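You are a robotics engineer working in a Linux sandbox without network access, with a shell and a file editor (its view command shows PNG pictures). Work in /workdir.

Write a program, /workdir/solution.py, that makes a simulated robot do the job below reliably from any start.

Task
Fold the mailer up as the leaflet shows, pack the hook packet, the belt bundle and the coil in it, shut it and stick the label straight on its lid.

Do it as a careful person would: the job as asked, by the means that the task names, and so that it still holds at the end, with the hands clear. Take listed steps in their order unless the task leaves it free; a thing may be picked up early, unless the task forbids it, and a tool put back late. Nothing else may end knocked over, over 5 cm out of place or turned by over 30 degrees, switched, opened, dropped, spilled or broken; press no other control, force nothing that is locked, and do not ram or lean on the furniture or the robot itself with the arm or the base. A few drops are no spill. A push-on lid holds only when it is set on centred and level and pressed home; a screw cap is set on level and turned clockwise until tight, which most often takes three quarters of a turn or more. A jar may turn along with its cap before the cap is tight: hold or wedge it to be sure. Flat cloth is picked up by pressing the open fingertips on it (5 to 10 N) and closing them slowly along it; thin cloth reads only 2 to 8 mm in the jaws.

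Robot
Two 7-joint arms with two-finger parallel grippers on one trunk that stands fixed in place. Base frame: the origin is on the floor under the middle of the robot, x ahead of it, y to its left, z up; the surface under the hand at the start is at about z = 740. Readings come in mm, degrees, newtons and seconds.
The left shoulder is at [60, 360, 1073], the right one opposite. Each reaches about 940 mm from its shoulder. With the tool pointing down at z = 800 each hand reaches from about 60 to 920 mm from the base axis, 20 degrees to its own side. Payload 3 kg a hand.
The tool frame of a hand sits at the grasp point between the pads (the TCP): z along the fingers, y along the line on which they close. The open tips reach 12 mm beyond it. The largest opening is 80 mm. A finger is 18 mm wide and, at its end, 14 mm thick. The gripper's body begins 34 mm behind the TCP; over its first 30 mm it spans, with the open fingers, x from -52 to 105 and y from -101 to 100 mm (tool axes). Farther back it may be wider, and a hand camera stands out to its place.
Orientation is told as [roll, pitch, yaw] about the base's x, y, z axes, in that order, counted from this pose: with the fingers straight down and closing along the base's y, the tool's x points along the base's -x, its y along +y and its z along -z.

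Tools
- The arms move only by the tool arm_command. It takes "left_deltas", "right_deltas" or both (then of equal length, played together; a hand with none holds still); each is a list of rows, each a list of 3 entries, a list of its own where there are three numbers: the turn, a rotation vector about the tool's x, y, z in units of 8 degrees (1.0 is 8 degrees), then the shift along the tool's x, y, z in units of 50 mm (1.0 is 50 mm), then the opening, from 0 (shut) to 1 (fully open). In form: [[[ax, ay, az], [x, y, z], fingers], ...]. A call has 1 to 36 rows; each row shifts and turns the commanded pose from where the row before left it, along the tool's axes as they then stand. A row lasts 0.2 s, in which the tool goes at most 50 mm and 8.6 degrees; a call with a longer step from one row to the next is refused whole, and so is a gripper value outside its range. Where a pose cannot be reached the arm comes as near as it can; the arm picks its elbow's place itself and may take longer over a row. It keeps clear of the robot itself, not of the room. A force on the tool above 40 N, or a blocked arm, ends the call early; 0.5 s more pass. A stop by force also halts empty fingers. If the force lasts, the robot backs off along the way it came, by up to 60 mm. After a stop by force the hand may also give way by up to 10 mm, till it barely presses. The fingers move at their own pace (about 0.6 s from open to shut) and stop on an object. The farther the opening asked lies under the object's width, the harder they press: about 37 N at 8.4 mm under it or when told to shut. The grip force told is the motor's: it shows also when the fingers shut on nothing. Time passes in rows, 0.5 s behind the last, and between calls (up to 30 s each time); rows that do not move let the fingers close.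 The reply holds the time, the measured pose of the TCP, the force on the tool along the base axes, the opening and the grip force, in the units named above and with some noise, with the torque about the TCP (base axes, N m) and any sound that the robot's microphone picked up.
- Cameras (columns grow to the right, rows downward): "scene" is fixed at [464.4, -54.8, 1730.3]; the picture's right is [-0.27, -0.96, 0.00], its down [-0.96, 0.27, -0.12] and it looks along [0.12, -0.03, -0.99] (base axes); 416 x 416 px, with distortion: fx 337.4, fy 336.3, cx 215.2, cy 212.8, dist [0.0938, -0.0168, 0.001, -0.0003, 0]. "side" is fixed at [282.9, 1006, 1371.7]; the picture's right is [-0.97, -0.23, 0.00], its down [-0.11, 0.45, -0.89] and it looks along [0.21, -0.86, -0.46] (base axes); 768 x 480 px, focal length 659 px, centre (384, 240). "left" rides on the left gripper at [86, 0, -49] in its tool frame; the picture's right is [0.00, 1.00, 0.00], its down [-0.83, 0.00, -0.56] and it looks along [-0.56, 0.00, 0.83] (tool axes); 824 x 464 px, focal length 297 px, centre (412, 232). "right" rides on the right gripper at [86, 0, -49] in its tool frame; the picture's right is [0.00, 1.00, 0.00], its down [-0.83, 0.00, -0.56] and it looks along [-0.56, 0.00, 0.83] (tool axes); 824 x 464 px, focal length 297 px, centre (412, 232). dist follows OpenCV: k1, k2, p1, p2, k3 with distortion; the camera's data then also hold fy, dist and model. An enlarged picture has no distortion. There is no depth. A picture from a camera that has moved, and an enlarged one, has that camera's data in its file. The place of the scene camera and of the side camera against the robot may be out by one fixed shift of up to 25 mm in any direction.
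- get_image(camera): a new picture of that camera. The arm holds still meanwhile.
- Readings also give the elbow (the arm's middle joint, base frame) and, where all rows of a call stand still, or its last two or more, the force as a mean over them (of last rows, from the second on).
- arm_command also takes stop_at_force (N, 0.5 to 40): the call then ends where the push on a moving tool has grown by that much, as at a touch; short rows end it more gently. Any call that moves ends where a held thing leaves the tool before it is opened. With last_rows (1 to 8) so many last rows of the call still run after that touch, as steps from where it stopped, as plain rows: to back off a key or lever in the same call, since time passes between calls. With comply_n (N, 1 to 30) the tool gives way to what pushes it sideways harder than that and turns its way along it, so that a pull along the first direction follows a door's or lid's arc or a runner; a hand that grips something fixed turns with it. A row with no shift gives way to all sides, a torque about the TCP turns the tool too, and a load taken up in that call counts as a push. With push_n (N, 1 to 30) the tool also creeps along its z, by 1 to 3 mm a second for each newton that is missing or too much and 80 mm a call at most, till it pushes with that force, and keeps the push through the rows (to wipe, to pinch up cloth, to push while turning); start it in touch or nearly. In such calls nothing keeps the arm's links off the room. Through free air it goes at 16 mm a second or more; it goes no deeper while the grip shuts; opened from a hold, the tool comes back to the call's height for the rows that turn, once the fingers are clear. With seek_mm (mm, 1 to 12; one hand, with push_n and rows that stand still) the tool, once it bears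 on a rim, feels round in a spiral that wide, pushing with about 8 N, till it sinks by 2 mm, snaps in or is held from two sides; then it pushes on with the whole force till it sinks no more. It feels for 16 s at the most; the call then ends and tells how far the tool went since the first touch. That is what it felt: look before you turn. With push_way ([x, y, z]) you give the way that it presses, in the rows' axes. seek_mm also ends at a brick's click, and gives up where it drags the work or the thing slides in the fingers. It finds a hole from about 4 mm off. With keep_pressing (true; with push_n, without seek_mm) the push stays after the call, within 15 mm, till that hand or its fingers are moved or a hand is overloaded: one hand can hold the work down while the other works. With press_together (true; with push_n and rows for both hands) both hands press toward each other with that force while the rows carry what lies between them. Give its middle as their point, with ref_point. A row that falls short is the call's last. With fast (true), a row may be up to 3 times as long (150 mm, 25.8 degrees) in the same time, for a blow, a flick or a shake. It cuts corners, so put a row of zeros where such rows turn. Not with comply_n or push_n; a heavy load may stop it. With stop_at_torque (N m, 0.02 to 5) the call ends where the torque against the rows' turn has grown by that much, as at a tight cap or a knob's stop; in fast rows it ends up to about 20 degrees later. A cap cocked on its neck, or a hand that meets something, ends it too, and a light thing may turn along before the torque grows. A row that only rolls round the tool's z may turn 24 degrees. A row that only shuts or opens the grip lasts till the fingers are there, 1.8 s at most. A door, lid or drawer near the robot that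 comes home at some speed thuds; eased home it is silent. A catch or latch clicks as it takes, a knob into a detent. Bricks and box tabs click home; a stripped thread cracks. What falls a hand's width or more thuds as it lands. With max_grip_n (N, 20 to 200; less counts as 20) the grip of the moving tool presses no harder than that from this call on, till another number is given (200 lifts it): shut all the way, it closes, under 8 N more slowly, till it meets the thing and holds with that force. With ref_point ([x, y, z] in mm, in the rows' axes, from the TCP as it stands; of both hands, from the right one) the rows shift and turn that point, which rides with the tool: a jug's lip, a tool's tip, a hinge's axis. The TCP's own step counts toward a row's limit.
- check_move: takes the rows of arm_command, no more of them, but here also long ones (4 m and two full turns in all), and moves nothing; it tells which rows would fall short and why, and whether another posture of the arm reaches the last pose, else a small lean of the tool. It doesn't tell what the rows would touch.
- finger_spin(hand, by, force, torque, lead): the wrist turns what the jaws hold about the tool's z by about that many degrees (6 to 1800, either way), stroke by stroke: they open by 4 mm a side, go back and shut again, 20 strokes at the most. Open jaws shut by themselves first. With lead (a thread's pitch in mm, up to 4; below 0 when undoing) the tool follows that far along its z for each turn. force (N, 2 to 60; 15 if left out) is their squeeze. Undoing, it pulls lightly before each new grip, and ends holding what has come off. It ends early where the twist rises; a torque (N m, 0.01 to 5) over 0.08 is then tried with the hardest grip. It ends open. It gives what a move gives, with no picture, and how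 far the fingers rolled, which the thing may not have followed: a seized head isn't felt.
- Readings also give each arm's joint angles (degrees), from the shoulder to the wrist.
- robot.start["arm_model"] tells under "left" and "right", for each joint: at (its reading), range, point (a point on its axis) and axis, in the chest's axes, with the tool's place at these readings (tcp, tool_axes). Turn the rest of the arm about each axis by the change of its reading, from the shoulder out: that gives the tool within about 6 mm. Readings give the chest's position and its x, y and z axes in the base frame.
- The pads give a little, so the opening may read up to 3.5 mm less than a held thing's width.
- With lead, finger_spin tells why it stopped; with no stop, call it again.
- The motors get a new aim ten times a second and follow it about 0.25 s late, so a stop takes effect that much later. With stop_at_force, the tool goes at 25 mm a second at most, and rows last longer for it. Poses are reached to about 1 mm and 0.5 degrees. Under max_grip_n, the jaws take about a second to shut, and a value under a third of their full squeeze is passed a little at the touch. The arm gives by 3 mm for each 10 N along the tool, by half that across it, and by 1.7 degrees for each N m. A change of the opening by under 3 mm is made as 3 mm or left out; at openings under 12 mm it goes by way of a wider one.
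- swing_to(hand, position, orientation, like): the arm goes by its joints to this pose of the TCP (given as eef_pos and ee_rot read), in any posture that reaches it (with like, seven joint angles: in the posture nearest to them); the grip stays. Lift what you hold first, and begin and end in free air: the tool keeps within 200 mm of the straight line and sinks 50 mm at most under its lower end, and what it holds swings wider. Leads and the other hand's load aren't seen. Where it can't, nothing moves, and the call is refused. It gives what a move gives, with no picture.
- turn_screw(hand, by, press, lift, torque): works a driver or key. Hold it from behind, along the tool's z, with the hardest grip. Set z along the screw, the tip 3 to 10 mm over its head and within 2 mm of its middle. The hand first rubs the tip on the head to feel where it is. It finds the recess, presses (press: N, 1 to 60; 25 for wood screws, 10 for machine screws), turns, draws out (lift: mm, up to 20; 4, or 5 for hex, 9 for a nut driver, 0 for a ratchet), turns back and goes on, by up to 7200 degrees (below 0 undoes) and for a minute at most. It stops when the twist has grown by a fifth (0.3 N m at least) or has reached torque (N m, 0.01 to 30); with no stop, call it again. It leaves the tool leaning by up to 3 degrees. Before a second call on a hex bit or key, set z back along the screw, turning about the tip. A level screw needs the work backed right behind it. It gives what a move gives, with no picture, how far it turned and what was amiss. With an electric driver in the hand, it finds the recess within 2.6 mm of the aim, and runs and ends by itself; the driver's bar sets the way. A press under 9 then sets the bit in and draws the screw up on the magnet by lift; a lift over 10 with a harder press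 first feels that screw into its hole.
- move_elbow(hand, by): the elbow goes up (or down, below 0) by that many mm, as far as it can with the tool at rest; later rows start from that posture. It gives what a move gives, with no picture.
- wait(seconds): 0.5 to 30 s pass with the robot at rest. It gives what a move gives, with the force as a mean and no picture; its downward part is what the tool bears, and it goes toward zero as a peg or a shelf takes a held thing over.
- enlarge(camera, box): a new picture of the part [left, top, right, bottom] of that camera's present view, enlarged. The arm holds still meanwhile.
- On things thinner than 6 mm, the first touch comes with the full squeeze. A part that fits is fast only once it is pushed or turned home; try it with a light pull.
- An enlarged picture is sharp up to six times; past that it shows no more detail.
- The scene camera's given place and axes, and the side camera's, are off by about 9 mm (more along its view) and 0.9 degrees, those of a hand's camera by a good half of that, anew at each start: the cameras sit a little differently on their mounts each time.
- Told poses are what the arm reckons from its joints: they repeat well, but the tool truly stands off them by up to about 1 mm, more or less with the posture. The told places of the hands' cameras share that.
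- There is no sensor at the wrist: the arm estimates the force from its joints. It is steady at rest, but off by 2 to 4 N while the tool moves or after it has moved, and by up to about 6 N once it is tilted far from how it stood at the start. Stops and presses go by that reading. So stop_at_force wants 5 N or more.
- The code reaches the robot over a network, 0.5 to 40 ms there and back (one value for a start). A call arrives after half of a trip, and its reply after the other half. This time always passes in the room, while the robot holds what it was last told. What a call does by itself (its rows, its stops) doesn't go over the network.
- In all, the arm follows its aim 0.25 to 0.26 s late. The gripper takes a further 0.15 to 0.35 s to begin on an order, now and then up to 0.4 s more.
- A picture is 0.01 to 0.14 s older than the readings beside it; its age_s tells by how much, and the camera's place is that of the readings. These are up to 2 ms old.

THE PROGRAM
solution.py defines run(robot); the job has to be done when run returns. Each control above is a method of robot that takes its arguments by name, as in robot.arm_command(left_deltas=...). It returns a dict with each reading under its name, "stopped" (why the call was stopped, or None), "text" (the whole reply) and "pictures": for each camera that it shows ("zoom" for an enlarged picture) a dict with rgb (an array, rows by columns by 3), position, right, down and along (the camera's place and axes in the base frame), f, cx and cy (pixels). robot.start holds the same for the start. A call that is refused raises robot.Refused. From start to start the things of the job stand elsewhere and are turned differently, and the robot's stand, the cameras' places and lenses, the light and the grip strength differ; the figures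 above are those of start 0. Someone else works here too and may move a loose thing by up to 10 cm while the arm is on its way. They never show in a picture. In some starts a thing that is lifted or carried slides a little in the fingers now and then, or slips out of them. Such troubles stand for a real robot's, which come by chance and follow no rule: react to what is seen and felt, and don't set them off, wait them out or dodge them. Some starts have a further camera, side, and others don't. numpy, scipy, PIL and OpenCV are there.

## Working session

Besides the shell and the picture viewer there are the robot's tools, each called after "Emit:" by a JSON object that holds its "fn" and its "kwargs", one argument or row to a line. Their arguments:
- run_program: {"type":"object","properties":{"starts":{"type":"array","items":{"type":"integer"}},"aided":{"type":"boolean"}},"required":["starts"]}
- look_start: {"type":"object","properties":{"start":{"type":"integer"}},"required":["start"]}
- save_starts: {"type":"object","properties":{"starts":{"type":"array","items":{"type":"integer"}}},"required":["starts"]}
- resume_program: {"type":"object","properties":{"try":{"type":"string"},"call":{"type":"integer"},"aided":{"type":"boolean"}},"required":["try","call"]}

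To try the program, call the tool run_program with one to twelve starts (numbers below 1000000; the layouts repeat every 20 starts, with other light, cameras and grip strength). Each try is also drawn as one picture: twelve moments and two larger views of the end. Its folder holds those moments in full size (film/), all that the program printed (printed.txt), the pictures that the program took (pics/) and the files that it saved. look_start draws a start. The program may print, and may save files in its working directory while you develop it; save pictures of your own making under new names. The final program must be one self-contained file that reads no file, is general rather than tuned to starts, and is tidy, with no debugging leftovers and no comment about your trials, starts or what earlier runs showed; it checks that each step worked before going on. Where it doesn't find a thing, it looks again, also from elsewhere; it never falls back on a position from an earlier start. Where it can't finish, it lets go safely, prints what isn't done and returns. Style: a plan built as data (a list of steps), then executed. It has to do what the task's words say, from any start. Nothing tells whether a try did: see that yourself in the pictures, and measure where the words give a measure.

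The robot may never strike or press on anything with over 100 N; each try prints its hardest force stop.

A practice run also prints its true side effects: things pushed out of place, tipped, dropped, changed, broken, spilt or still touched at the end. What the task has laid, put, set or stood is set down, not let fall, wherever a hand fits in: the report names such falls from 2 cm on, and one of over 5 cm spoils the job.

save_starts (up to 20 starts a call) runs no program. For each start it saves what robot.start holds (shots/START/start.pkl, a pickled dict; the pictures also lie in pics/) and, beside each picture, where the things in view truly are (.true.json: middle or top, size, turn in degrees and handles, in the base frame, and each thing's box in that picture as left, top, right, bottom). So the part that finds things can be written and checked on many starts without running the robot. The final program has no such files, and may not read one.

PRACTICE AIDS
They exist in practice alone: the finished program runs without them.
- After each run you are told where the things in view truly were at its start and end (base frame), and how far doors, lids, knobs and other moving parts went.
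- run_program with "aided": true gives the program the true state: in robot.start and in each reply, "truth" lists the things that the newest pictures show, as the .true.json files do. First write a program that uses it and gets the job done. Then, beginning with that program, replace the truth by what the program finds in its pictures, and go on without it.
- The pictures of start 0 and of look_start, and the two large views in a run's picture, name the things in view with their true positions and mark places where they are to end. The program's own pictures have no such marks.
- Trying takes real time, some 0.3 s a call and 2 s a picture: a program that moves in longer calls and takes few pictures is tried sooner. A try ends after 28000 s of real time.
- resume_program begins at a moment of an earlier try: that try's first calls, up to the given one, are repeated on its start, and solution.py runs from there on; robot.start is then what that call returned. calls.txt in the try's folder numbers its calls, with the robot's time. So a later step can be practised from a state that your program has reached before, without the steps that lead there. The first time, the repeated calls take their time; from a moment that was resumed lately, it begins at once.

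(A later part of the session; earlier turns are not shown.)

```bash
cd /workdir && ls runs | tail -12 && cat dev/emu.py dev/fake.py dev/reach.py dev/swv.py && cat dev/dev.sh dev/L
```

```text
073_start7
074_start1
074_start19
075_start0
075_start11
075_start15
075_start2
075_start8
076_start0
076_start11
076_start2
076_start8
import sys; sys.path.insert(0,'/workdir/dev'); from mv import *
D0=pickle.load(open('/workdir/shots/0/start.pkl','rb')); AM=D0['arm_model']
def rod(ax,d):
    K=np.array([[0,-ax[2],ax[1]],[ax[2],0,-ax[0]],[-ax[1],ax[0],0]]); return np.eye(3)+np.sin(d)*K+(1-np.cos(d))*K@K
class Arm:
    def __init__(s,h,model=None,chest=(0.1,0.1,1073)):
        m=(model or AM)[h]; s.P=np.array(m['point'],float); s.A=np.array(m['axis'],float); s.A/=norm(s.A)[:,None]; s.at=np.radians(m['at']); s.lo,s.hi=np.radians(m['range']).T; s.tcp=np.array(m['tcp']); s.ax=np.array(m['tool_axes']).T; s.c=np.array(chest,float)
    def fk(s,q):
        Rr=np.eye(3); t=s.c.copy(); P=np.empty((7,3)); A=np.empty((7,3))
        for i in range(7):
            P[i]=Rr@s.P[i]+t; A[i]=Rr@s.A[i]; r=rod(s.A[i],q[i]-s.at[i]); t=t+Rr@(s.P[i]-r@s.P[i]); Rr=Rr@r
        return Rr@s.tcp+t,Rr@s.ax,P,A
    def err(s,q,p,ax):
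        p0,a0,P,A=s.fk(q); M=ax@a0.T; w=.5*np.array([M[2,1]-M[1,2],M[0,2]-M[2,0],M[1,0]-M[0,1]])
        return np.r_[(p-p0)/1000,w],np.c_[np.cross(A,p0-P)/1000,A].T
    def step(s,q,p,ax,W=np.ones(7),k=0,rest=None,lam=1e-4,it=4):
        for i in range(it):
            e,J=s.err(q,p,ax); Jw=J*W; G=(Jw.T@np.linalg.inv(Jw@Jw.T+lam*np.eye(6)))*W[:,None]; d=G@e
            if k and i==0: z=k*(rest-q); d+=z-G@J@z
            q=np.clip(q+d,s.lo,s.hi)
        return q
def samples(run):
    out=[]; M=moves(run)
    for a,b in zip(M,M[1:]):
        if b['name']!='arm_command' or b['reply']['stopped']: continue
        for h,s in(('left',-1),('right',1)):
            rows=b['args'].get(h+'_deltas')
            if not rows or len(rows)<5: continue
            q0,q1=np.radians(a['reply'][h+'_joint angles']),np.radians(b['reply'][h+'_joint angles'])
            if abs(q1-q0).max()>.3: out.append((h,q0,q1,rows,b['where'],b['n']))
    return out
def play(arm,q,rows,**k):
    p,ax,_,_=arm.fk(q)
    for r,t,g in rows:
        for half in(0,1):
            p2=p+ax@np.array(t)*50*(half+1)/2; a2=ax@turn(np.array(r)*8*(half+1)/2); q=arm.step(q,p2,a2,**k)
        p,ax=p2,a2
    return q
"""kinematic stand-in: python3 dev/fake.py [start] runs solution.py without the simulator"""
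import pickle,sys,runpy,os,glob,json,numpy as np
from scipy.spatial.transform import Rotation as Ro
D=np.diag([-1.,1,-1])
norm=lambda v: np.linalg.norm(v,axis=-1); turn=lambda v: Ro.from_rotvec(np.asarray(v,float),degrees=True).as_matrix()
exec(open('/workdir/dev/emu.py').read())
class Fake:
    FAKE=True
    class Refused(Exception): pass
    def __init__(s,n):
        s.n=n; s.start=pickle.load(open('/workdir/shots/%d/start.pkl'%n,'rb')); s.s={k:v for k,v in s.start.items() if k not in('pictures','arm_model')}; s.rows=[]; s.new=[]; s.T={}
        s.arm={h:Arm(h,s.start['arm_model'],s.start['chest position']) for h in('left','right')}; s.q={h:np.radians(s.start[h+'_joint angles']) for h in s.arm}
        for f in glob.glob('/workdir/shots/%d/pics/*.true.json'%n):
            j=json.load(open(f)); s.T.update({t['name']:t for t in (j if isinstance(j,list) else j.get('things',j))})
    def mark(s,where,tag):
        j=s.job; m=j.mailer
        s.rows+=[(tag,where,*r,m and (m.frame.origin.copy(),m.frame.yaw,dict(m.folds))) for r in s.new]; s.new=[]
    def patch(s,G,job):
        s.job=job; E=job.eyes; lv=lambda n,h=0: G['level'](*s.T[n]['centre'][:2],s.T[n]['yaw'],h)
        edge=EDGE[s.n]; E.view=lambda *a: None; E.blank=lambda v: G['Mailer'](lv('mailer')); E.calibrate=lambda v,b: b
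        E.mailer=lambda v,g,d,*a: (g,1.0); E.front_edge=lambda v: edge; E.back_limit=lambda v,b: BACK[s.n]; E.label=lambda v,f: lv('label',75); E.label_on=lambda v,l: 1
        g=G['GRID']; E.bare=lambda v: (g[...,0]>edge)&(g[...,1]<LEFTEDGE[s.n])
        E.item=lambda v,i,floor=0: (G['level'](*job.mailer.frame.point((i.place,0,0))[:2],0) if floor else job.items.get(i) or lv(i.name))
        G['check_item']=lambda *a: None; job.arms.check_grip=lambda s: None; job.arms.bear_down=lambda side,give=0: G['Way'](*job.arms.aim[side])
    def reply(s,dt): s.s['time']+=dt; return dict(s.s,text='heard: click, click',stopped=None)
    def pose(s,h): return np.array(s.s[h+'_eef_pos'],float),Ro.from_euler('xyz',s.s[h+'_ee_rot'],degrees=True).as_matrix()@D
    def arm_command(s,**k):
        for h in('left','right'):
            rows=k.get(h+'_deltas')
            if not rows: continue
            assert len(rows)<=36; p,A=s.pose(h); n=len(rows)
            for r,t,g in rows:
                assert np.linalg.norm(t)<=1.0001 and np.linalg.norm(r)<=8.6/8,(r,t)
                p=p+A@np.array(t)*50; A=A@Ro.from_rotvec(np.array(r)*8,degrees=True).as_matrix(); s.q[h]=s.arm[h].step(s.q[h],p,A,it=4); s.new.append((h,p,A,g*80,np.degrees(s.q[h]),s.arm[h].fk(s.q[h])[2],norm(s.arm[h].err(s.q[h],p,A)[0])*1000,s.s['time']+.2*len(s.new)%(.2*n)))
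            s.s[h+'_eef_pos']=p; s.s[h+'_ee_rot']=Ro.from_matrix(A@D).as_euler('xyz',degrees=True); s.s[h+'_width']=g*80; s.s[h+'_joint angles']=np.degrees(s.q[h])
        r=s.reply(n*.2+.5)
        if getattr(s,'low',0):
            s.low=0
            for h in('left','right'): r[h+'_eef_pos']=np.r_[r[h+'_eef_pos'][:2],752.4]
        return r
    def swing_to(s,hand,position,orientation,like=None):
        s.s[hand+'_eef_pos']=position; s.s[hand+'_ee_rot']=orientation; q=np.radians(like); p,A=s.pose(hand); a=s.arm[hand]; p0,A0=a.fk(q)[:2]; r=Ro.from_matrix(A@A0.T).as_rotvec(degrees=True)
        if abs(r[2])>120:
            q[6]+=np.radians(-np.sign(r[2])*-0); 
        best=None
        for q7 in np.radians([-170,-90,0,90]):
            q=np.radians(like); q[6]=q7; p0,A0=a.fk(q)[:2]; r=Ro.from_matrix(A@A0.T).as_rotvec(degrees=True)
            if norm(r)>130: continue
            for k in np.linspace(.1,1,10): q=a.step(q,p0+k*(p-p0),turn(k*r)@A0,it=2)
            for k in range(25): q=a.step(q,p,A,k=.5,rest=np.radians(like),it=2)
            c=norm(q-np.radians(like))+norm(a.err(q,p,A)[0])*100
            if best is None or c<best[0]: best=(c,q)
        s.q[hand]=best[1]; s.s[hand+'_joint angles']=np.degrees(best[1]); return s.reply(2.6)
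    def wait(s,seconds): return s.reply(seconds)
    def check_move(s,**k): return dict(text='ok')
    def get_image(s,camera): return dict(text='',stopped=None,pictures={camera:s.start['pictures'][camera]})
    def enlarge(s,camera,box): return dict(text='',stopped=None,pictures={'zoom':s.start['pictures'][camera]})
EDGE=[321,285,219,280,325,340,250,350,221,290,225,255,330,221,320,335,320,205,375,265]
BACK=[850,780,722,850,845,870,750,850,785,800,770,860,810,770,850,730,860,790,880,850]
LEFTEDGE=[750,750,560,620,700,700,600,690,560,750,600,750,750,660,580,750,620,750,620,600]
if __name__=='__main__':
    os.makedirs('/tmp/fake',exist_ok=True); os.chdir('/tmp/fake')
    for n in map(int,sys.argv[1:] or [0]):
        f=Fake(n); runpy.run_path('/workdir/solution.py')['run'](f); pickle.dump(f.rows,open('rows%d.pkl'%n,'wb')); print(n,'robot time %.0f'%f.s['time'],'spot',f.job.spot)
import pickle,sys,numpy as np,collections,re
lo,hi=np.array([[-164,164],[-99,99],[-164,164],[6,174],[-164,164],[-33,179],[-209,119]]).T
N=[int(a) for a in sys.argv[1:]] or range(20); T=collections.OrderedDict()
for n in N:
    for tag,where,h,p,A,g,q,P,e,t,m in pickle.load(open('/tmp/fake/rows%d.pkl'%n,'rb')):
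        k=(tag,h[0],where.split('/')[0].split(':')[0] if not where.startswith(('take','leave','bear')) else re.sub(r':\d+','',where)); d=T.setdefault(k,{}).setdefault(n,dict(j6=99,e=0,lim=set(),z=9999))
        d['j6']=min(d['j6'],q[5]); d['e']=max(d['e'],e); d['lim']|=set(np.nonzero((q<lo+1)|(q>hi-1))[0]+1); d['z']=min(d['z'],P[3][2])
for k,D in T.items():
    j=sorted((round(d['j6']),n) for n,d in D.items()); bad=['%d:%.0f%s'%(n,d['e'],''.join('j%d'%i for i in d['lim'])) for n,d in D.items() if d['e']>2.5]
    lim=collections.Counter(i for d in D.values() for i in d['lim'])
    if j[0][0]<12 or bad or lim: print(k[0][-16:],*k[1:],'j6 %d(%d) med %d n<10:%d'%(*j[0],j[len(j)//2][0],sum(a<10 for a,_ in j)),'lim' if lim else '',*['j%d*%d'%i for i in lim.items()],'| err' if bad else '',*bad[:6])
import pickle,sys,numpy as np,collections,re
from scipy.spatial.transform import Rotation as Ro
norm=lambda v: np.linalg.norm(v,axis=-1); turn=lambda v: Ro.from_rotvec(np.asarray(v,float),degrees=True).as_matrix()
exec(open('/workdir/dev/emu.py').read()); ARM={h:Arm(h) for h in('left','right')}
I=lambda v:str(np.round(v).astype(int).tolist()).replace(' ','')
def swivel(h,q):
    P=ARM[h].fk(q)[2]; a=P[5]-P[1]; a/=norm(a); up=np.array([0,0,1.])-a[2]*a; up/=norm(up); out=np.cross(up,a)*(1 if h=='left' else -1); e=P[3]-P[1]
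    return np.degrees(np.arctan2(e@out,e@up))
def solve(h,p,A,sw):
    a=ARM[h]; best=None
    for q7 in (-170,-90,0,90):
        q=np.radians([0,15,0,120,0,45,q7]); p0,A0=a.fk(q)[:2]; r=Ro.from_matrix(A@A0.T).as_rotvec(degrees=True)
        if best is None or norm(r)<best[0]: best=(norm(r),q,p0,A0,r)
    _,q,p0,A0,r=best
    for k in np.linspace(.1,1,10): q=a.step(q,p0+k*(p-p0),turn(k*r)@A0,it=2)
    for _ in range(120):
        s=swivel(h,q)
        if abs(s-sw)<1: break
        n=np.linalg.svd(a.err(q,p,A)[1])[2][-1]; g=(swivel(h,q+1e-3*n)-s)/1e-3; q=a.step(q+n*np.clip((sw-s)/g,-.15,.15),p,A,it=2)
    return q
def episodes(n):
    E=collections.OrderedDict(); last={}
    for tag,where,h,p,A,g,q,P,e,t,m in pickle.load(open('/tmp/fake/rows%d.pkl'%n,'rb')):
        if (tag,h) not in E: E[tag,h]=[last[h]] if h in last else []
        last[h]=(p,A,where); E[tag,h].append(last[h])
    return E
def trial(h,ep,sw):
    a=ARM[h]; q=solve(h,*ep[0][:2],sw); j6=99; err=0; S=[]; at=''; marg=99
    for p,A,w in ep:
        q=a.step(q,p,A,it=2); err=max(err,norm(a.err(q,p,A)[0])*1000); S.append(swivel(h,q))
        if np.degrees(q[5])<j6: j6=np.degrees(q[5]); at=w
        marg=min(marg,np.degrees(np.minimum(q-a.lo,a.hi-q)[[0,1,2,4,6]]).min())
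    return j6,err,marg,min(S),max(S),at
if __name__=='__main__':
    for n in map(int,sys.argv[1:]):
        for (tag,h),ep in episodes(n).items():
            if len(ep)<25 or tag.startswith('find'): continue
            R=[trial(h,ep,sw) for sw in (0,20,40,60)]
            print(n,'%16s'%tag[-16:],h[0],' | '.join('%3.0f%s%s(%d..%d)'%(j,'E' if e>5 else ' ','L' if m<3 else ' ',a,b) for j,e,m,a,b,w in R),R[2][-1].split(':')[0],flush=True)
#!/bin/bash
# usage: dev/dev.sh 'args for dev_run' [extra file]
cd /workdir; { cat src/*.py dev/harness.py $2; echo "def run(robot): dev_run(robot,$1)"; } > solution.py; python3 -m py_compile solution.py
#!/bin/bash
# dev/L run fromstep [nlines] [width]
sed -n "/^== $2 /,\$p" /workdir/runs/$1/log.txt | sed 's/the force on the tool passed its limit at 40 N.*/40N/;s/out of reach, approached as far as the arm can//;s/ (1 is at the shoulder)//;s/; the commanded pose is now the measured one//' | grep -v "^--" | head -${3:-400} | cut -c1-${4:-190}
```

```bash
cd /workdir && cut -c1-170 runs/076_start0/log.txt | sed -n 1,400p | awk 'NR>=100' | head -260
```

```text
 94 230.7 views:855/look L[0,0,-1] w79.8 R[-2,1,0] w79.8 >475,33,741 y-89 t0 
LOOK True [0.9] 2.2s at [473.7, 31.6, -88.7] off [-1.3, -1.4, 0.3] tilt 0 | ba 88/? li -27/-27 Lbe -33/-30 Rbe -34/-30 | true fr=73 ba=15 li=-27 Lw=4 Lbe=-30 Rbe=-30
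   J [[-19, -13, 26, 136, 24, 57, -96], [-15, -12, 30, 135, 24, 54, -89]]
-- saved s4 at call 96, real 431 s
== 5 fold the left ears in
 97 236.4 take:310/hold_front R[-1,2,1] w49.7 J[30,24,17,152,22,-19,-72] >475,33,741 y-89 t0 ba=88
 98 239.3 take:311/hold_front R[-1,2,1] w2.8 J[30,24,17,152,22,-19,-72] >475,33,742 y-89 t0 
 99 241.2 hold_front:1252/fold_ears R[-2,0,2] w2.8 J[13,22,26,144,18,7,-71] >480,32,742 y-90 t1 fr=89 ba=84 li=-28
100 242.6 bear_down:305/hold_front R[-3,-1,12] w2.8 m5 J[13,22,26,144,18,7,-71] >481,32,741 y-90 t0 
101 243.9 bear_down:305/hold_front R[-3,4,11] w2.8 m6 J[13,22,26,144,18,6,-71] >481,32,742 y-90 t0 
102 251.6 hook_back_ear:1278/fold_ears L[0,2,2] w69.7 J[-17,36,27,128,70,36,31] R[-2,4,11] w2.8 m6 J[14,22,26,144,18,6,-70] >481,32,742 y-90 t0 
103 254.9 hook_back_ear:1279/fold_ears L[1,2,2] w30.1 J[-18,33,31,136,80,33,23] R[-4,2,15] w2.8 m6 J[13,22,26,144,18,6,-71] >481,32,742 y-90 t0 Lbe=75
104 257.4 hook_back_ear:1281/fold_ears L[0,0,2] w29.9 R[-1,4,10] w2.8 m6 J[13,22,26,144,18,6,-71] >481,32,742 y-90 t0 ba=89 Lbe=38
105 261.4 fold_ears:1311 L[0,0,0] w0.0 R[-4,3,14] w2.8 m6 J[14,22,26,144,18,6,-70] >481,32,742 y-90 t0 
106 263.3 push_ear:1301/fold_ears L[-1,0,1] w0.0 R[-2,2,10] w2.8 m5 J[13,22,26,144,18,6,-70] >481,32,742 y-90 t0 
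107 267.1 push_ear:1302/fold_ears L[2,1,-1] w0.0 R[-2,0,13] w2.8 m6 J[13,23,27,144,18,6,-71] >482,31,742 y-90 t0 Lfe=162
108 273.6 wait:324/push_ear R[-1,0,13] w2.8 J[12,23,27,144,18,6,-71] >481,32,741 y-89 t0 
109 276.4 push_ear:1304/fold_ears L[0,0,-1] w0.0 J[-28,5,47,150,-1,25,20] R[0,2,12] w2.8 m5 J[13,22,26,144,18,6,-70] >482,32,742 y-90 t0 Lfe=94
110 279.0 push_ear:1301/fold_ears L[-1,2,0] w0.0 m2 J[-20,28,31,135,-116,18,118] R[0,3,11] w2.8 m5 J[13,23,26,144,18,6,-70] >482,32,742 y-90 t0 
111 279.9 push_ear:1301/fold_ears L[-1,2,0] w0.0 m2 J[-20,28,31,135,-116,18,118] R[-1,2,12] w2.8 m5 J[13,22,26,144,18,6,-70] >482,32,742 y-90 t0 
112 280.9 push_ear:1301/fold_ears L[-1,2,0] w0.0 J[-23,29,34,135,-118,20,118] R[-1,3,11] w2.8 m5 J[13,23,26,144,18,6,-70] >482,32,742 y-90 t0 
113 284.8 push_ear:1302/fold_ears L[-2,2,0] w0.0 R[-3,-4,12] w2.8 m5 J[12,23,27,144,18,6,-71] >481,29,741 y-90 t0 ba=82 li=-32 Lbe=148
114 291.4 wait:324/push_ear R[-2,-2,10] w2.8 J[12,23,27,144,18,6,-71] >482,30,741 y-90 t0 
115 294.1 push_ear:1304/fold_ears L[-1,0,0] w0.0 J[-54,18,67,147,-40,24,47] R[-2,1,11] w2.8 m5 J[12,23,27,144,18,6,-71] >481,31,742 y-90 t0 Lbe=86
116 296.4 leave:320/fold_ears R[-1,2,0] w29.9 m5 J[12,23,27,144,18,6,-71] >482,31,742 y-90 t0 fr=78
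117 297.7 leave:321/fold_ears R[0,2,0] w29.9 >483,30,741 y-89 t0 fr=73
118 301.5 views:855/look L[0,0,0] w79.8 J[-89,54,107,135,-42,65,-47] R[-1,1,-1] w80.0 >483,30,741 y-89 t0 
119 306.5 views:855/look L[0,2,1] w79.8 >483,30,741 y-89 t0 
LOOK True [0.93] 2.2s at [482.0, 29.5, -89.0] off [-1.0, -0.5, -0.0] tilt 0 | fr 71/? ba 80/? li -32/-32 Lfe 92/94 Lbe 83/86 | true fr=73 ba=80 li=-32 Lw=3 Lfe=94 Lbe=86 
   J [[38, -14, -29, 137, 9, 53, -85], [-7, -11, 22, 135, 22, 54, -88]]
-- saved s5 at call 121, real 655 s
== 6 fold the right ears in
122 312.9 take:310/hold_front L[-1,0,0] w49.9 J[75,23,-27,140,131,7,-170] >483,30,741 y-89 t0 ba=80
123 315.6 take:311/hold_front L[-1,0,0] w2.8 J[75,23,-28,140,131,7,-170] >483,30,742 y-89 t0 fr=71
124 317.6 hold_front:1252/fold_ears L[0,0,1] w2.8 >481,30,742 y-90 t0 fr=90
125 318.9 bear_down:305/hold_front L[-3,1,19] w2.8 m6 >481,31,742 y-90 t0 
126 326.4 hook_back_ear:1278/fold_ears L[-3,0,19] w2.8 m5 R[-2,1,0] w69.9 J[-5,37,24,125,79,35,30] >481,31,742 y-90 t0 
127 329.8 hook_back_ear:1279/fold_ears L[-3,0,18] w2.8 m5 R[-2,0,0] w30.4 J[-5,34,27,132,88,33,23] >481,30,742 y-90 t0 Rbe=72
128 332.3 hook_back_ear:1281/fold_ears L[-2,0,14] w2.8 m5 R[-2,2,0] w30.4 J[-12,13,23,142,74,46,36] >481,30,742 y-90 t0 ba=88 Rbe=36
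129 336.3 fold_ears:1311 L[-2,0,16] w2.8 m5 R[0,1,0] w0.0 >481,30,742 y-90 t0 
130 338.2 push_ear:1301/fold_ears L[-2,0,16] w2.8 m4 R[-1,2,0] w0.0 >481,30,742 y-90 t0 
131 341.9 push_ear:1302/fold_ears L[-2,1,12] w2.8 m4 R[1,1,1] w0.0 m2 >481,31,742 y-90 t0 Rfe=159
132 348.5 wait:324/push_ear L[-3,1,15] w2.8 >481,31,742 y-90 t0 
133 351.2 push_ear:1304/fold_ears L[-2,1,12] w2.8 m4 R[-1,0,-1] w0.0 >481,31,742 y-90 t0 Rfe=93
134 353.8 push_ear:1301/fold_ears L[-2,1,13] w2.8 m4 R[-2,2,1] w0.0 J[-8,29,28,132,-110,20,119] >482,31,742 y-90 t0 
135 357.7 push_ear:1302/fold_ears L[-3,4,14] w2.8 m4 R[-1,0,1] w0.0 m2 >482,33,741 y-89 t0 ba=81 Rbe=145
136 364.3 wait:324/push_ear L[-2,3,12] w2.8 >482,32,741 y-89 t0 
137 367.0 push_ear:1304/fold_ears L[-1,2,11] w2.8 m4 R[-1,2,1] w0.0 J[-38,19,60,143,-39,25,54] >482,32,742 y-89 t0 Rbe=84
138 369.2 leave:320/fold_ears L[0,0,0] w29.9 m4 >483,32,742 y-90 t0 fr=77
139 370.5 leave:321/fold_ears L[0,0,0] w29.9 >484,33,741 y-90 t0 fr=73
140 374.3 views:855/look L[0,0,0] w80.0 R[0,1,-1] w80.0 J[-80,49,105,133,-40,62,-42] >484,33,741 y-90 t0 
141 375.2 views:855/look L[0,0,0] w80.0 >484,33,741 y-90 t0 
142 379.6 views:855/look R[-1,2,-1] w80.0 >484,33,741 y-90 t0 
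LOOK True [0.91] 1.6s at [483.2, 31.8, -90.0] off [-0.8, -1.2, 0.0] tilt 0 | fr 71/? ba 81/? li -32/-31 Rfe 91/93 Rbe 81/84 | true fr=73 ba=81 li=-31 Lw=3 Lfe=94 Lbe=86 R
   J [[38, -14, -28, 137, 9, 53, -85], [31, -10, -15, 136, 14, 51, -82]]
-- saved s6 at call 144, real 824 s
== 7 roll and lock the right wall
145 385.4 take:310/hold_front L[0,1,0] w49.9 m2 J[75,23,-27,141,130,8,-170] >484,33,741 y-90 t0 
146 386.4 take:310/hold_front L[0,1,0] w49.9 J[75,23,-27,141,130,8,-170] >484,33,741 y-90 t0 
147 389.3 take:311/hold_front L[0,1,0] w2.8 J[75,23,-27,141,130,8,-170] >483,33,742 y-90 t0 
148 391.2 hold_front:1252/fold_side L[0,-1,1] w2.8 m2 >480,31,742 y-90 t0 fr=90
149 392.6 bear_down:305/hold_front L[-3,0,15] w2.8 m6 >480,31,742 y-90 t0 
150 400.3 nudge_back:1269/fold_side L[-2,-1,14] w2.8 m6 R[-2,1,0] w69.9 J[27,25,-13,126,82,54,39] >480,31,742 y-90 t0 
151 401.1 nudge_back:1269/fold_side L[-2,0,15] w2.8 m6 R[-2,2,-1] w69.9 J[28,25,-13,125,82,53,39] >480,31,742 y-90 t0 
152 403.0 nudge_back:1270/fold_side L[-2,0,14] w2.8 m6 R[1,2,0] w70.2 J[29,18,-11,137,87,50,34] >479,30,743 y-90 t1 ba=92 Rw=9
153 406.9 nudge_back:1271/fold_side L[-1,1,11] w2.8 m5 R[-3,3,-1] w69.9 J[25,0,-14,149,74,52,41] >480,31,742 y-90 t0 ba=89 li=-27 Rw=1
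154 410.5 roll_side:1327/fold_side L[-2,0,12] w2.8 m5 R[-1,3,0] w69.9 >480,31,742 y-90 t0 
155 413.0 roll_side:1328/fold_side L[1,0,1] w2.8 J[52,14,-18,146,83,26,-133] >480,34,770 y-90 t12 fr=86 ba=87 Lo=9
156 414.3 roll_side:1329/fold_side R[-2,2,0] w69.9 >480,34,770 y-90 t12 
157 415.5 roll_side:1330/fold_side R[-1,-1,-1] w69.7 >480,36,769 y-90 t12 
158 418.1 roll_side:1331/fold_side L[0,3,1] w2.8 R[-1,0,1] w69.7 >480,32,742 y-90 t0 fr=90 Lo=1 Ro=22 Rt=14 Ri=13
159 419.4 bear_down:305/roll_side L[-2,3,12] w2.8 m4 >480,32,741 y-90 t0 
160 420.8 bear_down:305/roll_side L[-3,4,16] w2.8 m6 >480,32,742 y-90 t0 
161 426.9 roll_side:1333/fold_side L[-2,3,15] w2.8 m5 R[-1,1,1] w69.9 >481,32,741 y-90 t0 Rbe=90 Ro=90 Rt=97 Ri=17
162 430.4 fold_side:1365 L[-1,2,14] w2.8 m5 R[-2,6,2] w24.6 m3 >480,31,741 y-90 t0 Ri=63
163 431.6 fold_side:1367 L[0,-2,0] w2.8 m2 >480,30,742 y-90 t0 
164 434.4 fold_side:1370 R[1,3,4] w9.9 m3 >480,31,742 y-90 t0 Rfe=90 Rt=69 Ri=109
165 436.1 fold_side:1370 R[-2,-2,16] w9.4 m7 >480,31,742 y-90 t0 Rt=84 Ri=97 heard: click, click
166 437.9 fold_side:1370 R[-7,-4,28] w9.4 m12 >480,31,742 y-90 t0 Rt=89 Ri=92
167 440.5 fold_side:1370 R[-1,1,1] w20.5 m12 >480,31,742 y-90 t0 
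168 442.2 fold_side:1376 R[-1,1,-2] w79.8 m2 >480,31,742 y-90 t0 
169 443.7 fold_side:1377 R[0,1,0] w79.8 >480,31,742 y-90 t0 
170 445.5 leave:320/fold_side L[0,1,2] w29.9 >480,31,741 y-90 t0 
171 446.8 leave:321/fold_side L[0,1,1] w29.9 >480,31,741 y-90 t0 
172 450.6 views:855/look L[0,1,1] w80.0 R[-1,1,-1] w79.8 >480,31,741 y-90 t0 
173 451.5 views:855/look L[0,2,1] w80.0 >480,31,741 y-90 t0 
LOOK True [0.92] 2.2s at [479.3, 31.0, -89.8] off [-0.7, -0.0, 0.2] tilt 0 | fr 88/90 ba 88/? li -29/-28 Ro 90/90 Rt 90/88 Ri 90/91 | true fr=90 ba=88 li=-28 Lw=3 Lfe=94 
   J [[38, -14, -28, 137, 9, 53, -85], [17, -10, -1, 135, 17, 52, -84]]
-- saved s7 at call 175, real 1003 s
== 8 roll and lock the left wall
176 456.9 take:310/hold_front R[-1,2,0] w49.9 m2 J[27,21,16,143,38,9,-86] >480,31,741 y-90 t0 
177 457.9 take:310/hold_front R[-1,2,-1] w49.9 m2 J[27,21,16,143,38,9,-86] >480,31,741 y-90 t0 
178 458.8 take:310/hold_front R[-1,2,1] w49.9 J[27,21,16,142,38,9,-86] >480,31,741 y-90 t0 
179 461.7 take:311/hold_front R[-1,2,0] w2.8 J[27,21,16,142,38,9,-86] >479,32,742 y-89 t0 
180 463.1 hold_front:1252/fold_side R[-1,1,-1] w2.8 J[27,21,16,143,38,9,-86] >480,30,742 y-90 t0 
181 464.4 bear_down:305/hold_front R[-4,2,12] w2.8 m5 J[27,21,15,142,38,9,-86] >480,31,742 y-90 t0 
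182 468.0 roll_side:1327/fold_side L[0,0,1] w69.9 R[-3,3,12] w2.8 m5 J[28,21,15,142,38,9,-86] >480,31,742 y-90 t0 
183 470.5 roll_side:1328/fold_side R[-2,3,-1] w2.8 J[2,21,39,143,67,9,-118] >479,27,773 y-90 t12 
184 471.8 roll_side:1329/fold_side L[0,0,1] w69.9 >480,27,773 y-90 t12 
185 473.0 roll_side:1330/fold_side L[1,3,2] w69.7 m2 >479,25,773 y-90 t12 
186 475.5 roll_side:1331/fold_side L[1,3,1] w69.7 R[0,-2,-1] w2.8 J[27,21,16,143,38,9,-86] >480,30,742 y-90 t0 Lo=24 Lt=13 Li=12
187 476.9 bear_down:305/roll_side R[-2,0,10] w2.8 m5 J[27,21,16,143,38,9,-86] >480,30,741 y-90 t0 
188 482.2 roll_side:1333/fold_side L[1,0,3] w69.9 R[-4,-1,13] w2.8 m5 J[26,21,16,142,38,9,-86] >481,30,741 y-90 t0 Lbe=90 Lo=90 Lt=99 Li=14
189 485.7 fold_side:1365 L[-2,-5,6] w24.6 m3 R[-2,2,11] w2.8 m5 J[26,21,16,142,38,9,-86] >480,30,741 y-90 t0 Li=61
190 486.9 fold_side:1367 R[0,5,-1] w2.8 J[26,21,16,142,38,9,-86] >480,31,742 y-90 t0 Lfe=92
191 489.5 fold_side:1370 L[-1,-1,5] w11.0 m2 >480,30,742 y-90 t0 Lfe=90 Lt=69 Li=108
192 491.3 fold_side:1370 L[-2,2,15] w9.4 m6 >480,30,742 y-90 t0 Lt=84 Li=96 heard: click, click
193 493.0 fold_side:1370 L[-6,4,30] w9.4 m13 >480,30,742 y-90 t0 Lt=90 Li=91
194 495.9 fold_side:1370 L[1,0,0] w20.5 m13 >480,30,742 y-90 t0 
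195 497.6 fold_side:1376 L[0,0,-1] w79.6 >480,30,742 y-90 t0 
196 499.2 fold_side:1377 L[0,0,-2] w79.6 >480,30,742 y-90 t0 
197 500.9 leave:320/fold_side R[-1,1,0] w29.7 J[27,21,16,143,38,9,-86] >480,30,741 y-90 t0 
198 502.2 leave:321/fold_side R[1,2,0] w29.7 >480,30,741 y-90 t0 
199 506.0 views:855/look L[1,1,0] w79.6 R[0,2,0] w80.0 >480,30,741 y-90 t0 
LOOK True [0.95] 1.9s at [479.3, 29.8, -89.6] off [-0.7, -0.2, 0.4] tilt 0 | fr 88/90 ba 89/? li -29/-28 Lo 90/90 Lt 90/89 Li 90/90 | true fr=90 ba=88 li=-28 Lw=3 Lfe=90 
   J [[42, -15, -32, 137, 8, 53, -84], [15, -10, 1, 135, 18, 53, -85]]
-- saved s8 at call 201, real 1129 s
== 9 pack the belt bundle
202 511.3 pick:1093/pack L[0,0,0] w79.6 >480,30,741 y-90 t0 
204 513.1 pick:1097/pack L[0,0,0] w75.4 >480,30,741 y-90 t0 
205 517.5 pick:1098/pack L[1,0,-1] w50.4 >480,30,741 y-90 t0 
206 519.8 pack:1119 L[0,2,-1] w50.4 >480,30,741 y-90 t0 ba=89
207 523.3 pack:1121 L[0,1,0] w50.4 >480,30,741 y-90 t0 
208 526.5 pack:1122 L[0,0,0] w60.5 >480,30,741 y-90 t0 
209 528.8 pack:1124 L[0,-1,0] w58.4 >481,27,741 y-89 t0 
210 531.4 pack:1126 L[-1,0,0] w80.0 >481,27,741 y-89 t0 
212 535.5 views:855/look L[1,-1,0] w80.0 J[62,-20,-51,138,-3,52,-76] R[0,2,0] w80.0 >481,27,741 y-89 t0 
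213 536.9 views:855/look L[0,0,0] w80.0 >481,27,741 y-89 t0 
LOOK True [0.76] 0.9s at [480.4, 26.4, -89.2] off [-0.6, -0.6, -0.2] tilt 0 |  | true fr=90 ba=89 li=-28 Lw=3 Lfe=90 Lbe=90 Lo=90 Lt=89 Li=90 Rfe=90 Rbe=90 Ro=90 Rt=88 Ri
   J [[38, -14, -28, 138, 9, 53, -85], [15, -10, 1, 135, 18, 53, -84]]
   belt bundle [482.0, -24.0, 751.0] 145.0 0 believed [481. -25. 743.]
-- saved s9 at call 215, real 1183 s
== 10 pack the coil
216 541.3 pick:1093/pack L[0,0,0] w80.0 >481,27,741 y-89 t0 
218 543.2 pick:1097/pack L[0,0,-1] w74.1 >481,27,741 y-89 t0 
219 547.5 pick:1098/pack L[0,0,-2] w48.3 >481,27,741 y-89 t0 
220 549.8 pack:1119 L[2,0,-1] w48.3 >481,27,741 y-89 t0 
221 553.1 pack:1121 L[0,-1,-1] w48.3 >481,27,741 y-89 t0 
222 556.5 pack:1122 L[0,0,0] w58.2 >481,27,741 y-89 t0 
223 558.8 pack:1124 L[1,0,-1] w56.4 >481,28,741 y-89 t0 
224 561.4 pack:1126 L[0,1,0] w80.0 >481,28,741 y-89 t0 
226 565.5 views:855/look L[0,1,0] w80.0 J[69,-23,-58,137,-7,53,-72] R[-2,2,-2] w80.0 >481,28,741 y-89 t0 
227 567.1 views:855/look L[0,0,1] w80.0 >481,28,741 y-89 t0 
LOOK True [0.75] 1.0s at [480.8, 27.1, -89.3] off [-0.2, -0.9, -0.3] tilt 0 |  | true fr=90 ba=89 li=-28 Lw=3 Lfe=90 Lbe=90 Lo=90 Lt=89 Li=90 Rfe=90 Rbe=90 Ro=90 Rt=88 Ri
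   J [[38, -14, -28, 137, 9, 53, -85], [15, -10, 1, 135, 17, 53, -85]]
   coil [482.0, 79.0, 751.0] -56.0 0 believed [480.  79. 743.]
-- saved s10 at call 229, real 1233 s
== 11 pack the hook packet
230 572.8 pick:1093/pack L[0,0,0] w80.0 >481,28,741 y-89 t0 
232 574.2 pick:1097/pack L[0,0,0] w62.1 >481,28,741 y-89 t0 
233 578.5 pick:1098/pack L[0,-1,-1] w39.1 >481,28,741 y-89 t0 
234 580.8 pack:1119 L[-1,1,-1] w39.1 >481,28,741 y-89 t0 
235 584.1 pack:1121 L[0,1,0] w39.1 >481,28,741 y-89 t0 
236 587.3 pack:1122 L[0,0,0] w46.0 >481,28,741 y-89 t0 
237 589.6 pack:1126 L[2,0,-1] w80.0 >481,28,741 y-89 t0 
239 593.8 views:855/look L[1,-1,1] w80.0 J[66,-21,-54,137,-5,52,-74] R[0,1,-2] w80.0 >481,28,741 y-89 t0 
240 595.3 views:855/look L[0,0,1] w80.0 >481,28,741 y-89 t0 
LOOK True [0.76] 1.1s at [480.8, 26.8, -89.3] off [-0.2, -1.2, -0.3] tilt 0 |  | true fr=90 ba=89 li=-28 Lw=3 Lfe=90 Lbe=90 Lo=90 Lt=89 Li=90 Rfe=90 Rbe=90 Ro=90 Rt=88 Ri
   J [[38, -14, -28, 137, 9, 53, -85], [15, -10, 1, 135, 17, 53, -85]]
   hook packet [483.0, 28.0, 751.0] -179.0 0 believed [486.  28. 743.]
-- saved s11 at call 242, real 1280 s
== 12 fold the left wing in
243 599.7 take:310/hold_front R[-1,1,0] w49.9 J[25,21,16,143,37,10,-86] >481,28,741 y-89 t0 
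244 602.6 take:311/hold_front R[0,1,0] w2.8 J[25,21,16,143,37,10,-86] >481,28,742 y-89 t0 
245 604.2 hold_front:1252/fold_wing R[0,2,0] w2.8 J[19,18,22,149,43,7,-93] >460,-8,742 y-90 t0 
246 605.5 bear_down:305/hold_front R[-4,1,16] w2.8 m5 J[21,17,20,149,45,8,-94] >460,-8,741 y-90 t0 
247 609.2 fold_wing:1411 L[0,0,2] w0.0 R[0,2,10] w2.8 m5 J[21,17,20,149,45,7,-94] >460,-8,742 y-90 t0 
248 615.4 fold_wing:1412 L[2,2,1] w17.0 J[21,29,-8,123,88,76,-121] R[-2,0,12] w2.8 m5 J[21,18,20,149,45,7,-94] >462,-9,742 y-90 t0 li=-24 Lw=159
249 621.9 wait:324/fold_wing R[-1,1,11] w2.8 J[21,18,21,149,45,7,-94] >461,-9,742 y-90 t0 
250 623.2 fold_wing:1415 L[1,0,2] w49.9 J[22,28,-8,124,88,76,-121] R[-2,1,15] w2.8 m5 J[21,18,20,149,45,7,-94] >461,-9,741 y-90 t0 li=-28 Lw=132
251 627.4 fold_wing:1416 L[2,-1,-1] w69.9 R[-3,0,13] w2.8 m5 J[21,18,21,149,45,7,-94] >460,-8,741 y-90 t0 Lw=94
252 629.5 leave:320/fold_wing R[-1,2,0] w29.7 m5 J[20,17,21,149,45,8,-94] >460,-9,741 y-90 t0 
253 630.9 leave:321/fold_wing R[-1,2,-1] w29.7 >460,-9,741 y-90 t0 
254 633.2 views:855/look L[0,-1,-1] w80.0 R[-1,3,0] w80.0 >460,-9,741 y-90 t0 
LOOK True [0.97] 2.2s at [459.6, -9.7, -89.4] off [-0.4, -0.7, 0.6] tilt 0 | fr 88/90 ba 91/90 li -30/-29 Lw 92/94 | true fr=90 ba=90 li=-29 Lw=94 Lfe=90 Lbe=90 Lo=90 Lt=
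   J [[35, -15, -20, 140, 10, 52, -81], [8, -15, 4, 140, 18, 54, -89]]
-- saved s12 at call 256, real 1414 s
== 13 fold the right wing in
257 640.2 take:310/hold_side L[0,2,-2] w40.0 J[-76,-43,116,153,-39,-20,95] >460,-9,741 y-90 t0 
258 643.1 take:311/hold_side L[0,1,-2] w9.2 J[-76,-43,116,153,-39,-20,95] >460,-9,742 y-90 t0 
259 644.1 hold_side:1389/fold_wing L[1,2,-1] w9.2 J[-76,-43,116,153,-39,-20,94] >461,-10,742 y-90 t0 
260 645.5 bear_down:305/hold_side L[1,2,16] w9.2 m6 J[-76,-43,116,153,-39,-21,94] >461,-10,741 y-90 t0 
261 649.3 fold_wing:1411 L[4,0,11] w9.2 m6 J[-76,-44,116,153,-39,-21,94] R[-1,2,-1] w0.0 >461,-10,741 y-90 t0 Lt=93 Li=88
262 655.4 fold_wing:1412 L[0,2,17] w9.4 m6 J[-76,-44,116,153,-38,-21,94] R[-3,0,0] w17.0 J[-9,30,22,124,76,65,-119] >461,-10,742 y-90 t0 li=-23 Rw=158
263 662.0 wait:324/fold_wing L[0,3,15] w9.4 J[-76,-44,116,153,-38,-21,94] >461,-10,742 y-90 t0 
264 663.3 fold_wing:1415 L[-4,3,18] w9.4 m5 J[-76,-44,116,153,-38,-21,94] R[-4,1,0] w50.1 J[-9,30,22,125,77,65,-119] >461,-10,741 y-90 t0 Lt=95 Li=86 Rw=133
265 667.6 fold_wing:1416 L[3,2,12] w9.4 m5 J[-76,-44,116,153,-38,-21,94] R[-1,2,0] w70.2 >461,-10,741 y-90 t0 Rw=93
266 669.8 leave:320/fold_wing L[1,2,-3] w30.4 m5 J[-76,-44,116,153,-38,-21,94] >461,-10,741 y-90 t0 
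267 671.1 leave:321/fold_wing L[1,2,-3] w30.4 J[-56,-31,99,160,-40,-11,91] >461,-10,741 y-90 t0 
268 675.2 views:855/look L[1,1,-1] w80.0 R[0,0,-1] w80.0 >461,-10,741 y-90 t0 
LOOK True [0.94] 1.6s at [459.6, -11.1, -89.5] off [-1.4, -1.1, 0.5] tilt 0 | li -26/-24 Rw 93/93 | true fr=90 ba=90 li=-24 Lw=94 Lfe=90 Lbe=90 Lo=90 Lt=94 Li=86 Rw=93 Rf
   J [[31, -15, -16, 140, 12, 52, -82], [4, -15, 7, 140, 19, 54, -90]]
-- saved s13 at call 270, real 1499 s
== 14 fold the tuck flap
271 681.6 take:310/hold_side L[0,1,-2] w40.0 J[-76,-42,117,154,-32,-19,89] >461,-10,741 y-90 t0 
272 684.6 take:311/hold_side L[0,1,-1] w9.2 J[-76,-42,117,154,-32,-19,89] >461,-11,742 y-90 t0 
273 685.5 hold_side:1389/fold_flap L[0,0,-2] w9.2 J[-76,-42,117,154,-33,-20,88] >460,-10,742 y-90 t0 
274 686.9 bear_down:305/hold_side L[2,0,12] w9.2 m6 J[-76,-42,117,154,-32,-20,88] >460,-10,741 y-90 t0 
275 688.4 fold_flap:1427 L[-2,2,21] w9.2 m6 J[-76,-42,117,154,-32,-20,88] R[0,2,0] w69.9 >460,-10,742 y-90 t0 
276 690.9 take:310/fold_flap L[-2,4,18] w9.2 m6 J[-76,-42,117,154,-32,-20,88] R[0,1,-2] w69.9 >460,-10,741 y-90 t0 
277 694.0 take:311/fold_flap L[2,0,14] w9.2 m6 J[-76,-42,117,154,-32,-21,88] R[0,2,0] w2.5 >461,-10,742 y-90 t0 
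278 698.2 fold_flap:1430 L[1,1,17] w9.2 m6 J[-76,-43,118,154,-32,-21,88] R[-1,2,3] w2.5 J[39,12,-5,134,-118,30,54] >461,-10,741 y-90 t0 li=-42 fl=98
279 701.7 wait:324/fold_flap L[0,2,17] w9.2 J[-76,-43,118,154,-32,-21,88] >461,-10,741 y-90 t0 
280 703.6 fold_flap:1432 L[-1,2,18] w9.2 m6 J[-76,-43,118,154,-32,-21,88] R[0,3,3] w2.5 >461,-10,741 y-90 t0 li=-38 fl=58
281 705.4 leave:320/fold_flap L[0,3,14] w9.2 m6 J[-76,-43,118,154,-32,-21,88] R[-1,3,0] w29.7 >461,-10,741 y-90 t0 li=-28 fl=52
282 706.5 leave:321/fold_flap L[-2,2,17] w9.2 m6 J[-76,-43,118,154,-32,-21,88] R[0,2,-1] w29.7 >461,-10,741 y-90 t0 fl=49
283 708.8 leave:320/fold_flap L[2,1,-1] w30.4 m6 J[-76,-43,118,154,-32,-21,88] >461,-10,741 y-90 t0 
284 710.2 leave:321/fold_flap L[1,1,-1] w30.4 J[-56,-31,100,161,-32,-11,85] >461,-10,741 y-90 t0 
285 714.2 views:855/look L[0,0,-1] w80.0 R[-2,2,-1] w80.0 >461,-10,741 y-90 t0 
LOOK True [0.91] 1.5s at [459.7, -11.1, -89.5] off [-1.3, -1.1, 0.5] tilt 0 | li -28/-27 fl 52/49 | true fr=90 ba=90 li=-27 fl=49 Lw=94 Lfe=90 Lbe=90 Lo=90 Lt=94 Li=86 Rw
   J [[31, -15, -16, 140, 12, 51, -82], [20, -15, -8, 140, 15, 53, -86]]
-- saved s14 at call 287, real 1599 s
== 15 shut the lid
288 720.7 take:310/hold_side L[0,1,-3] w40.0 J[-77,-41,119,154,-28,-19,85] >461,-10,741 y-90 t0 
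289 723.9 take:311/hold_side L[0,1,-3] w9.2 J[-77,-41,119,154,-28,-19,85] >461,-12,742 y-89 t0 
290 724.8 hold_side:1389/shut_lid L[0,1,-3] w9.2 J[-77,-41,119,154,-29,-20,84] >461,-10,742 y-90 t0 
291 726.1 bear_down:305/hold_side L[-2,3,24] w9.2 m6 J[-77,-41,119,154,-28,-20,84] >461,-10,742 y-90 t0 
292 729.1 shut_lid:1450 L[3,2,15] w9.2 m6 J[-77,-41,119,154,-28,-20,84] R[-1,1,-1] w55.0 >461,-10,741 y-90 t0 
293 733.4 shut_lid:1451 L[-1,4,19] w9.2 m6 J[-77,-41,119,154,-28,-20,84] R[0,0,4] w38.2 >461,-10,741 y-90 t0 li=4 fl=118
294 735.6 leave:320/shut_lid L[0,1,-2] w40.2 m6 J[-77,-41,119,154,-28,-20,84] >461,-10,741 y-90 t0 
295 737.0 leave:321/shut_lid L[0,0,-3] w40.2 J[-60,-32,105,161,-27,-13,81] >461,-10,741 y-90 t0 
296 739.5 shut_lid:1454 L[0,-1,-1] w40.2 >461,-10,741 y-90 t0 
297 745.1 shut_lid:1456 R[-2,1,2] w38.4 J[63,14,-24,142,-104,17,51] >465,-10,741 y-90 t0 li=64 fl=113
298 747.2 shut_lid:1457 R[2,2,2] w77.7 >458,-12,741 y-92 t0 fl=106
299 750.2 shut_lid:1458 R[-4,0,7] w77.3 m3 >457,-12,741 y-92 t0 li=92 fl=88
300 760.7 wait:324/shut_lid R[-3,0,7] w77.5 >457,-12,741 y-92 t0 
301 762.0 shut_lid:1460 R[0,0,0] w77.5 >457,-12,741 y-92 t0 
302 765.2 views:855/look L[1,0,1] w80.0 R[-1,0,-1] w77.5 >457,-12,741 y-92 t0 
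LOOK True [0.92] 1.9s at [456.5, -13.2, -91.7] off [-0.5, -1.2, 0.3] tilt 0 | li 86/92 fl 75/88 | true fr=89 ba=91 li=92 fl=88 Lw=94 Lfe=90 Lbe=90 Lo=90 Lt=93 Li=86 Rw=93
   J [[34, -15, -19, 140, 11, 51, -81], [22, -15, -10, 140, 14, 53, -86]]
-- saved s15 at call 304, real 1728 s
== 16 stick the label on
305 769.5 views:855/peel_label R[0,1,-1] w77.5 m2 >457,-12,741 y-92 t0 
307 773.0 peel_label:1478/stick_label R[-1,1,1] w77.5 >457,-12,741 y-92 t0 
308 780.1 peel_label:1479/stick_label R[-1,1,0] w0.0 J[12,19,-9,138,12,11,-98] >457,-12,741 y-92 t0 
309 783.5 peel_label:1481/stick_label R[-1,0,0] w0.0 >457,-12,741 y-92 t0 
312 786.6 lay_label:1491/stick_label R[-1,2,0] w0.0 J[37,2,7,144,-91,30,37] >457,-12,741 y-92 t0 
313 793.0 lay_label:1492/stick_label R[-1,2,-1] w0.0 >457,-12,741 y-92 t0 
314 795.1 lay_label:1494/stick_label R[0,1,0] w24.2 m2 >457,-12,741 y-92 t0 
315 797.2 lay_label:1495/stick_label R[-2,1,6] w23.7 m3 >457,-12,741 y-92 t0 
316 801.8 lay_label:1496/stick_label R[2,2,5] w64.4 m3 >463,-13,741 y-92 t0 
317 802.9 lay_label:1497/stick_label R[-1,0,0] w64.4 m2 >463,-13,741 y-92 t0 
318 803.9 lay_label:1497/stick_label R[0,0,0] w64.4 m2 >463,-13,741 y-92 t0 
319 804.8 lay_label:1497/stick_label R[0,-1,-1] w64.4 >463,-13,741 y-92 t0 
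320 809.9 lay_label:1500/stick_label R[0,1,0] w20.5 >463,-13,741 y-92 t0 
321 812.5 lay_label:1500/stick_label R[-1,2,-1] w20.5 >463,-13,741 y-92 t0 
322 815.0 lay_label:1500/stick_label R[0,2,-1] w20.5 >463,-13,741 y-92 t0 
323 817.5 lay_label:1500/stick_label R[-2,1,0] w20.5 >463,-13,741 y-92 t0 
324 819.1 lay_label:1501/stick_label R[0,1,-1] w79.4 >463,-13,741 y-92 t0 
325 822.8 views:855/stick_label R[2,1,-2] w79.4 >463,-13,741 y-92 t0 
!! None
327 825.4 views:855/look L[0,0,-1] w80.0 R[-1,1,0] w79.4 >463,-13,741 y-92 t0 
LOOK True [0.91] 1.1s at [462.6, -14.0, -92.0] off [-0.4, -1.0, -0.0] tilt 0 |  | true fr=89 ba=91 li=92 fl=88 Lw=94 Lfe=90 Lbe=90 Lo=90 Lt=93 Li=86 Rw=93 Rfe=90 Rbe=90 R
   J [[34, -16, -19, 140, 11, 51, -80], [9, -16, 2, 141, 18, 53, -90]]
330 828.9 views:855/peel_label R[0,1,0] w79.4 >463,-13,741 y-92 t0 
332 832.2 peel_label:1478/stick_label R[-1,2,-1] w79.4 >463,-13,741 y-92 t0 
333 839.4 peel_label:1479/stick_label R[0,1,0] w0.0 J[0,20,1,136,0,11,-90] >463,-13,741 y-92 t0 
334 842.7 peel_label:1481/stick_label R[-1,0,-1] w0.0 >463,-13,741 y-92 t0 
337 845.8 lay_label:1491/stick_label R[-1,1,0] w0.0 J[26,2,18,143,-91,30,37] >463,-13,741 y-92 t0 
338 852.2 lay_label:1492/stick_label R[-1,1,0] w0.0 >463,-13,741 y-92 t0 
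```

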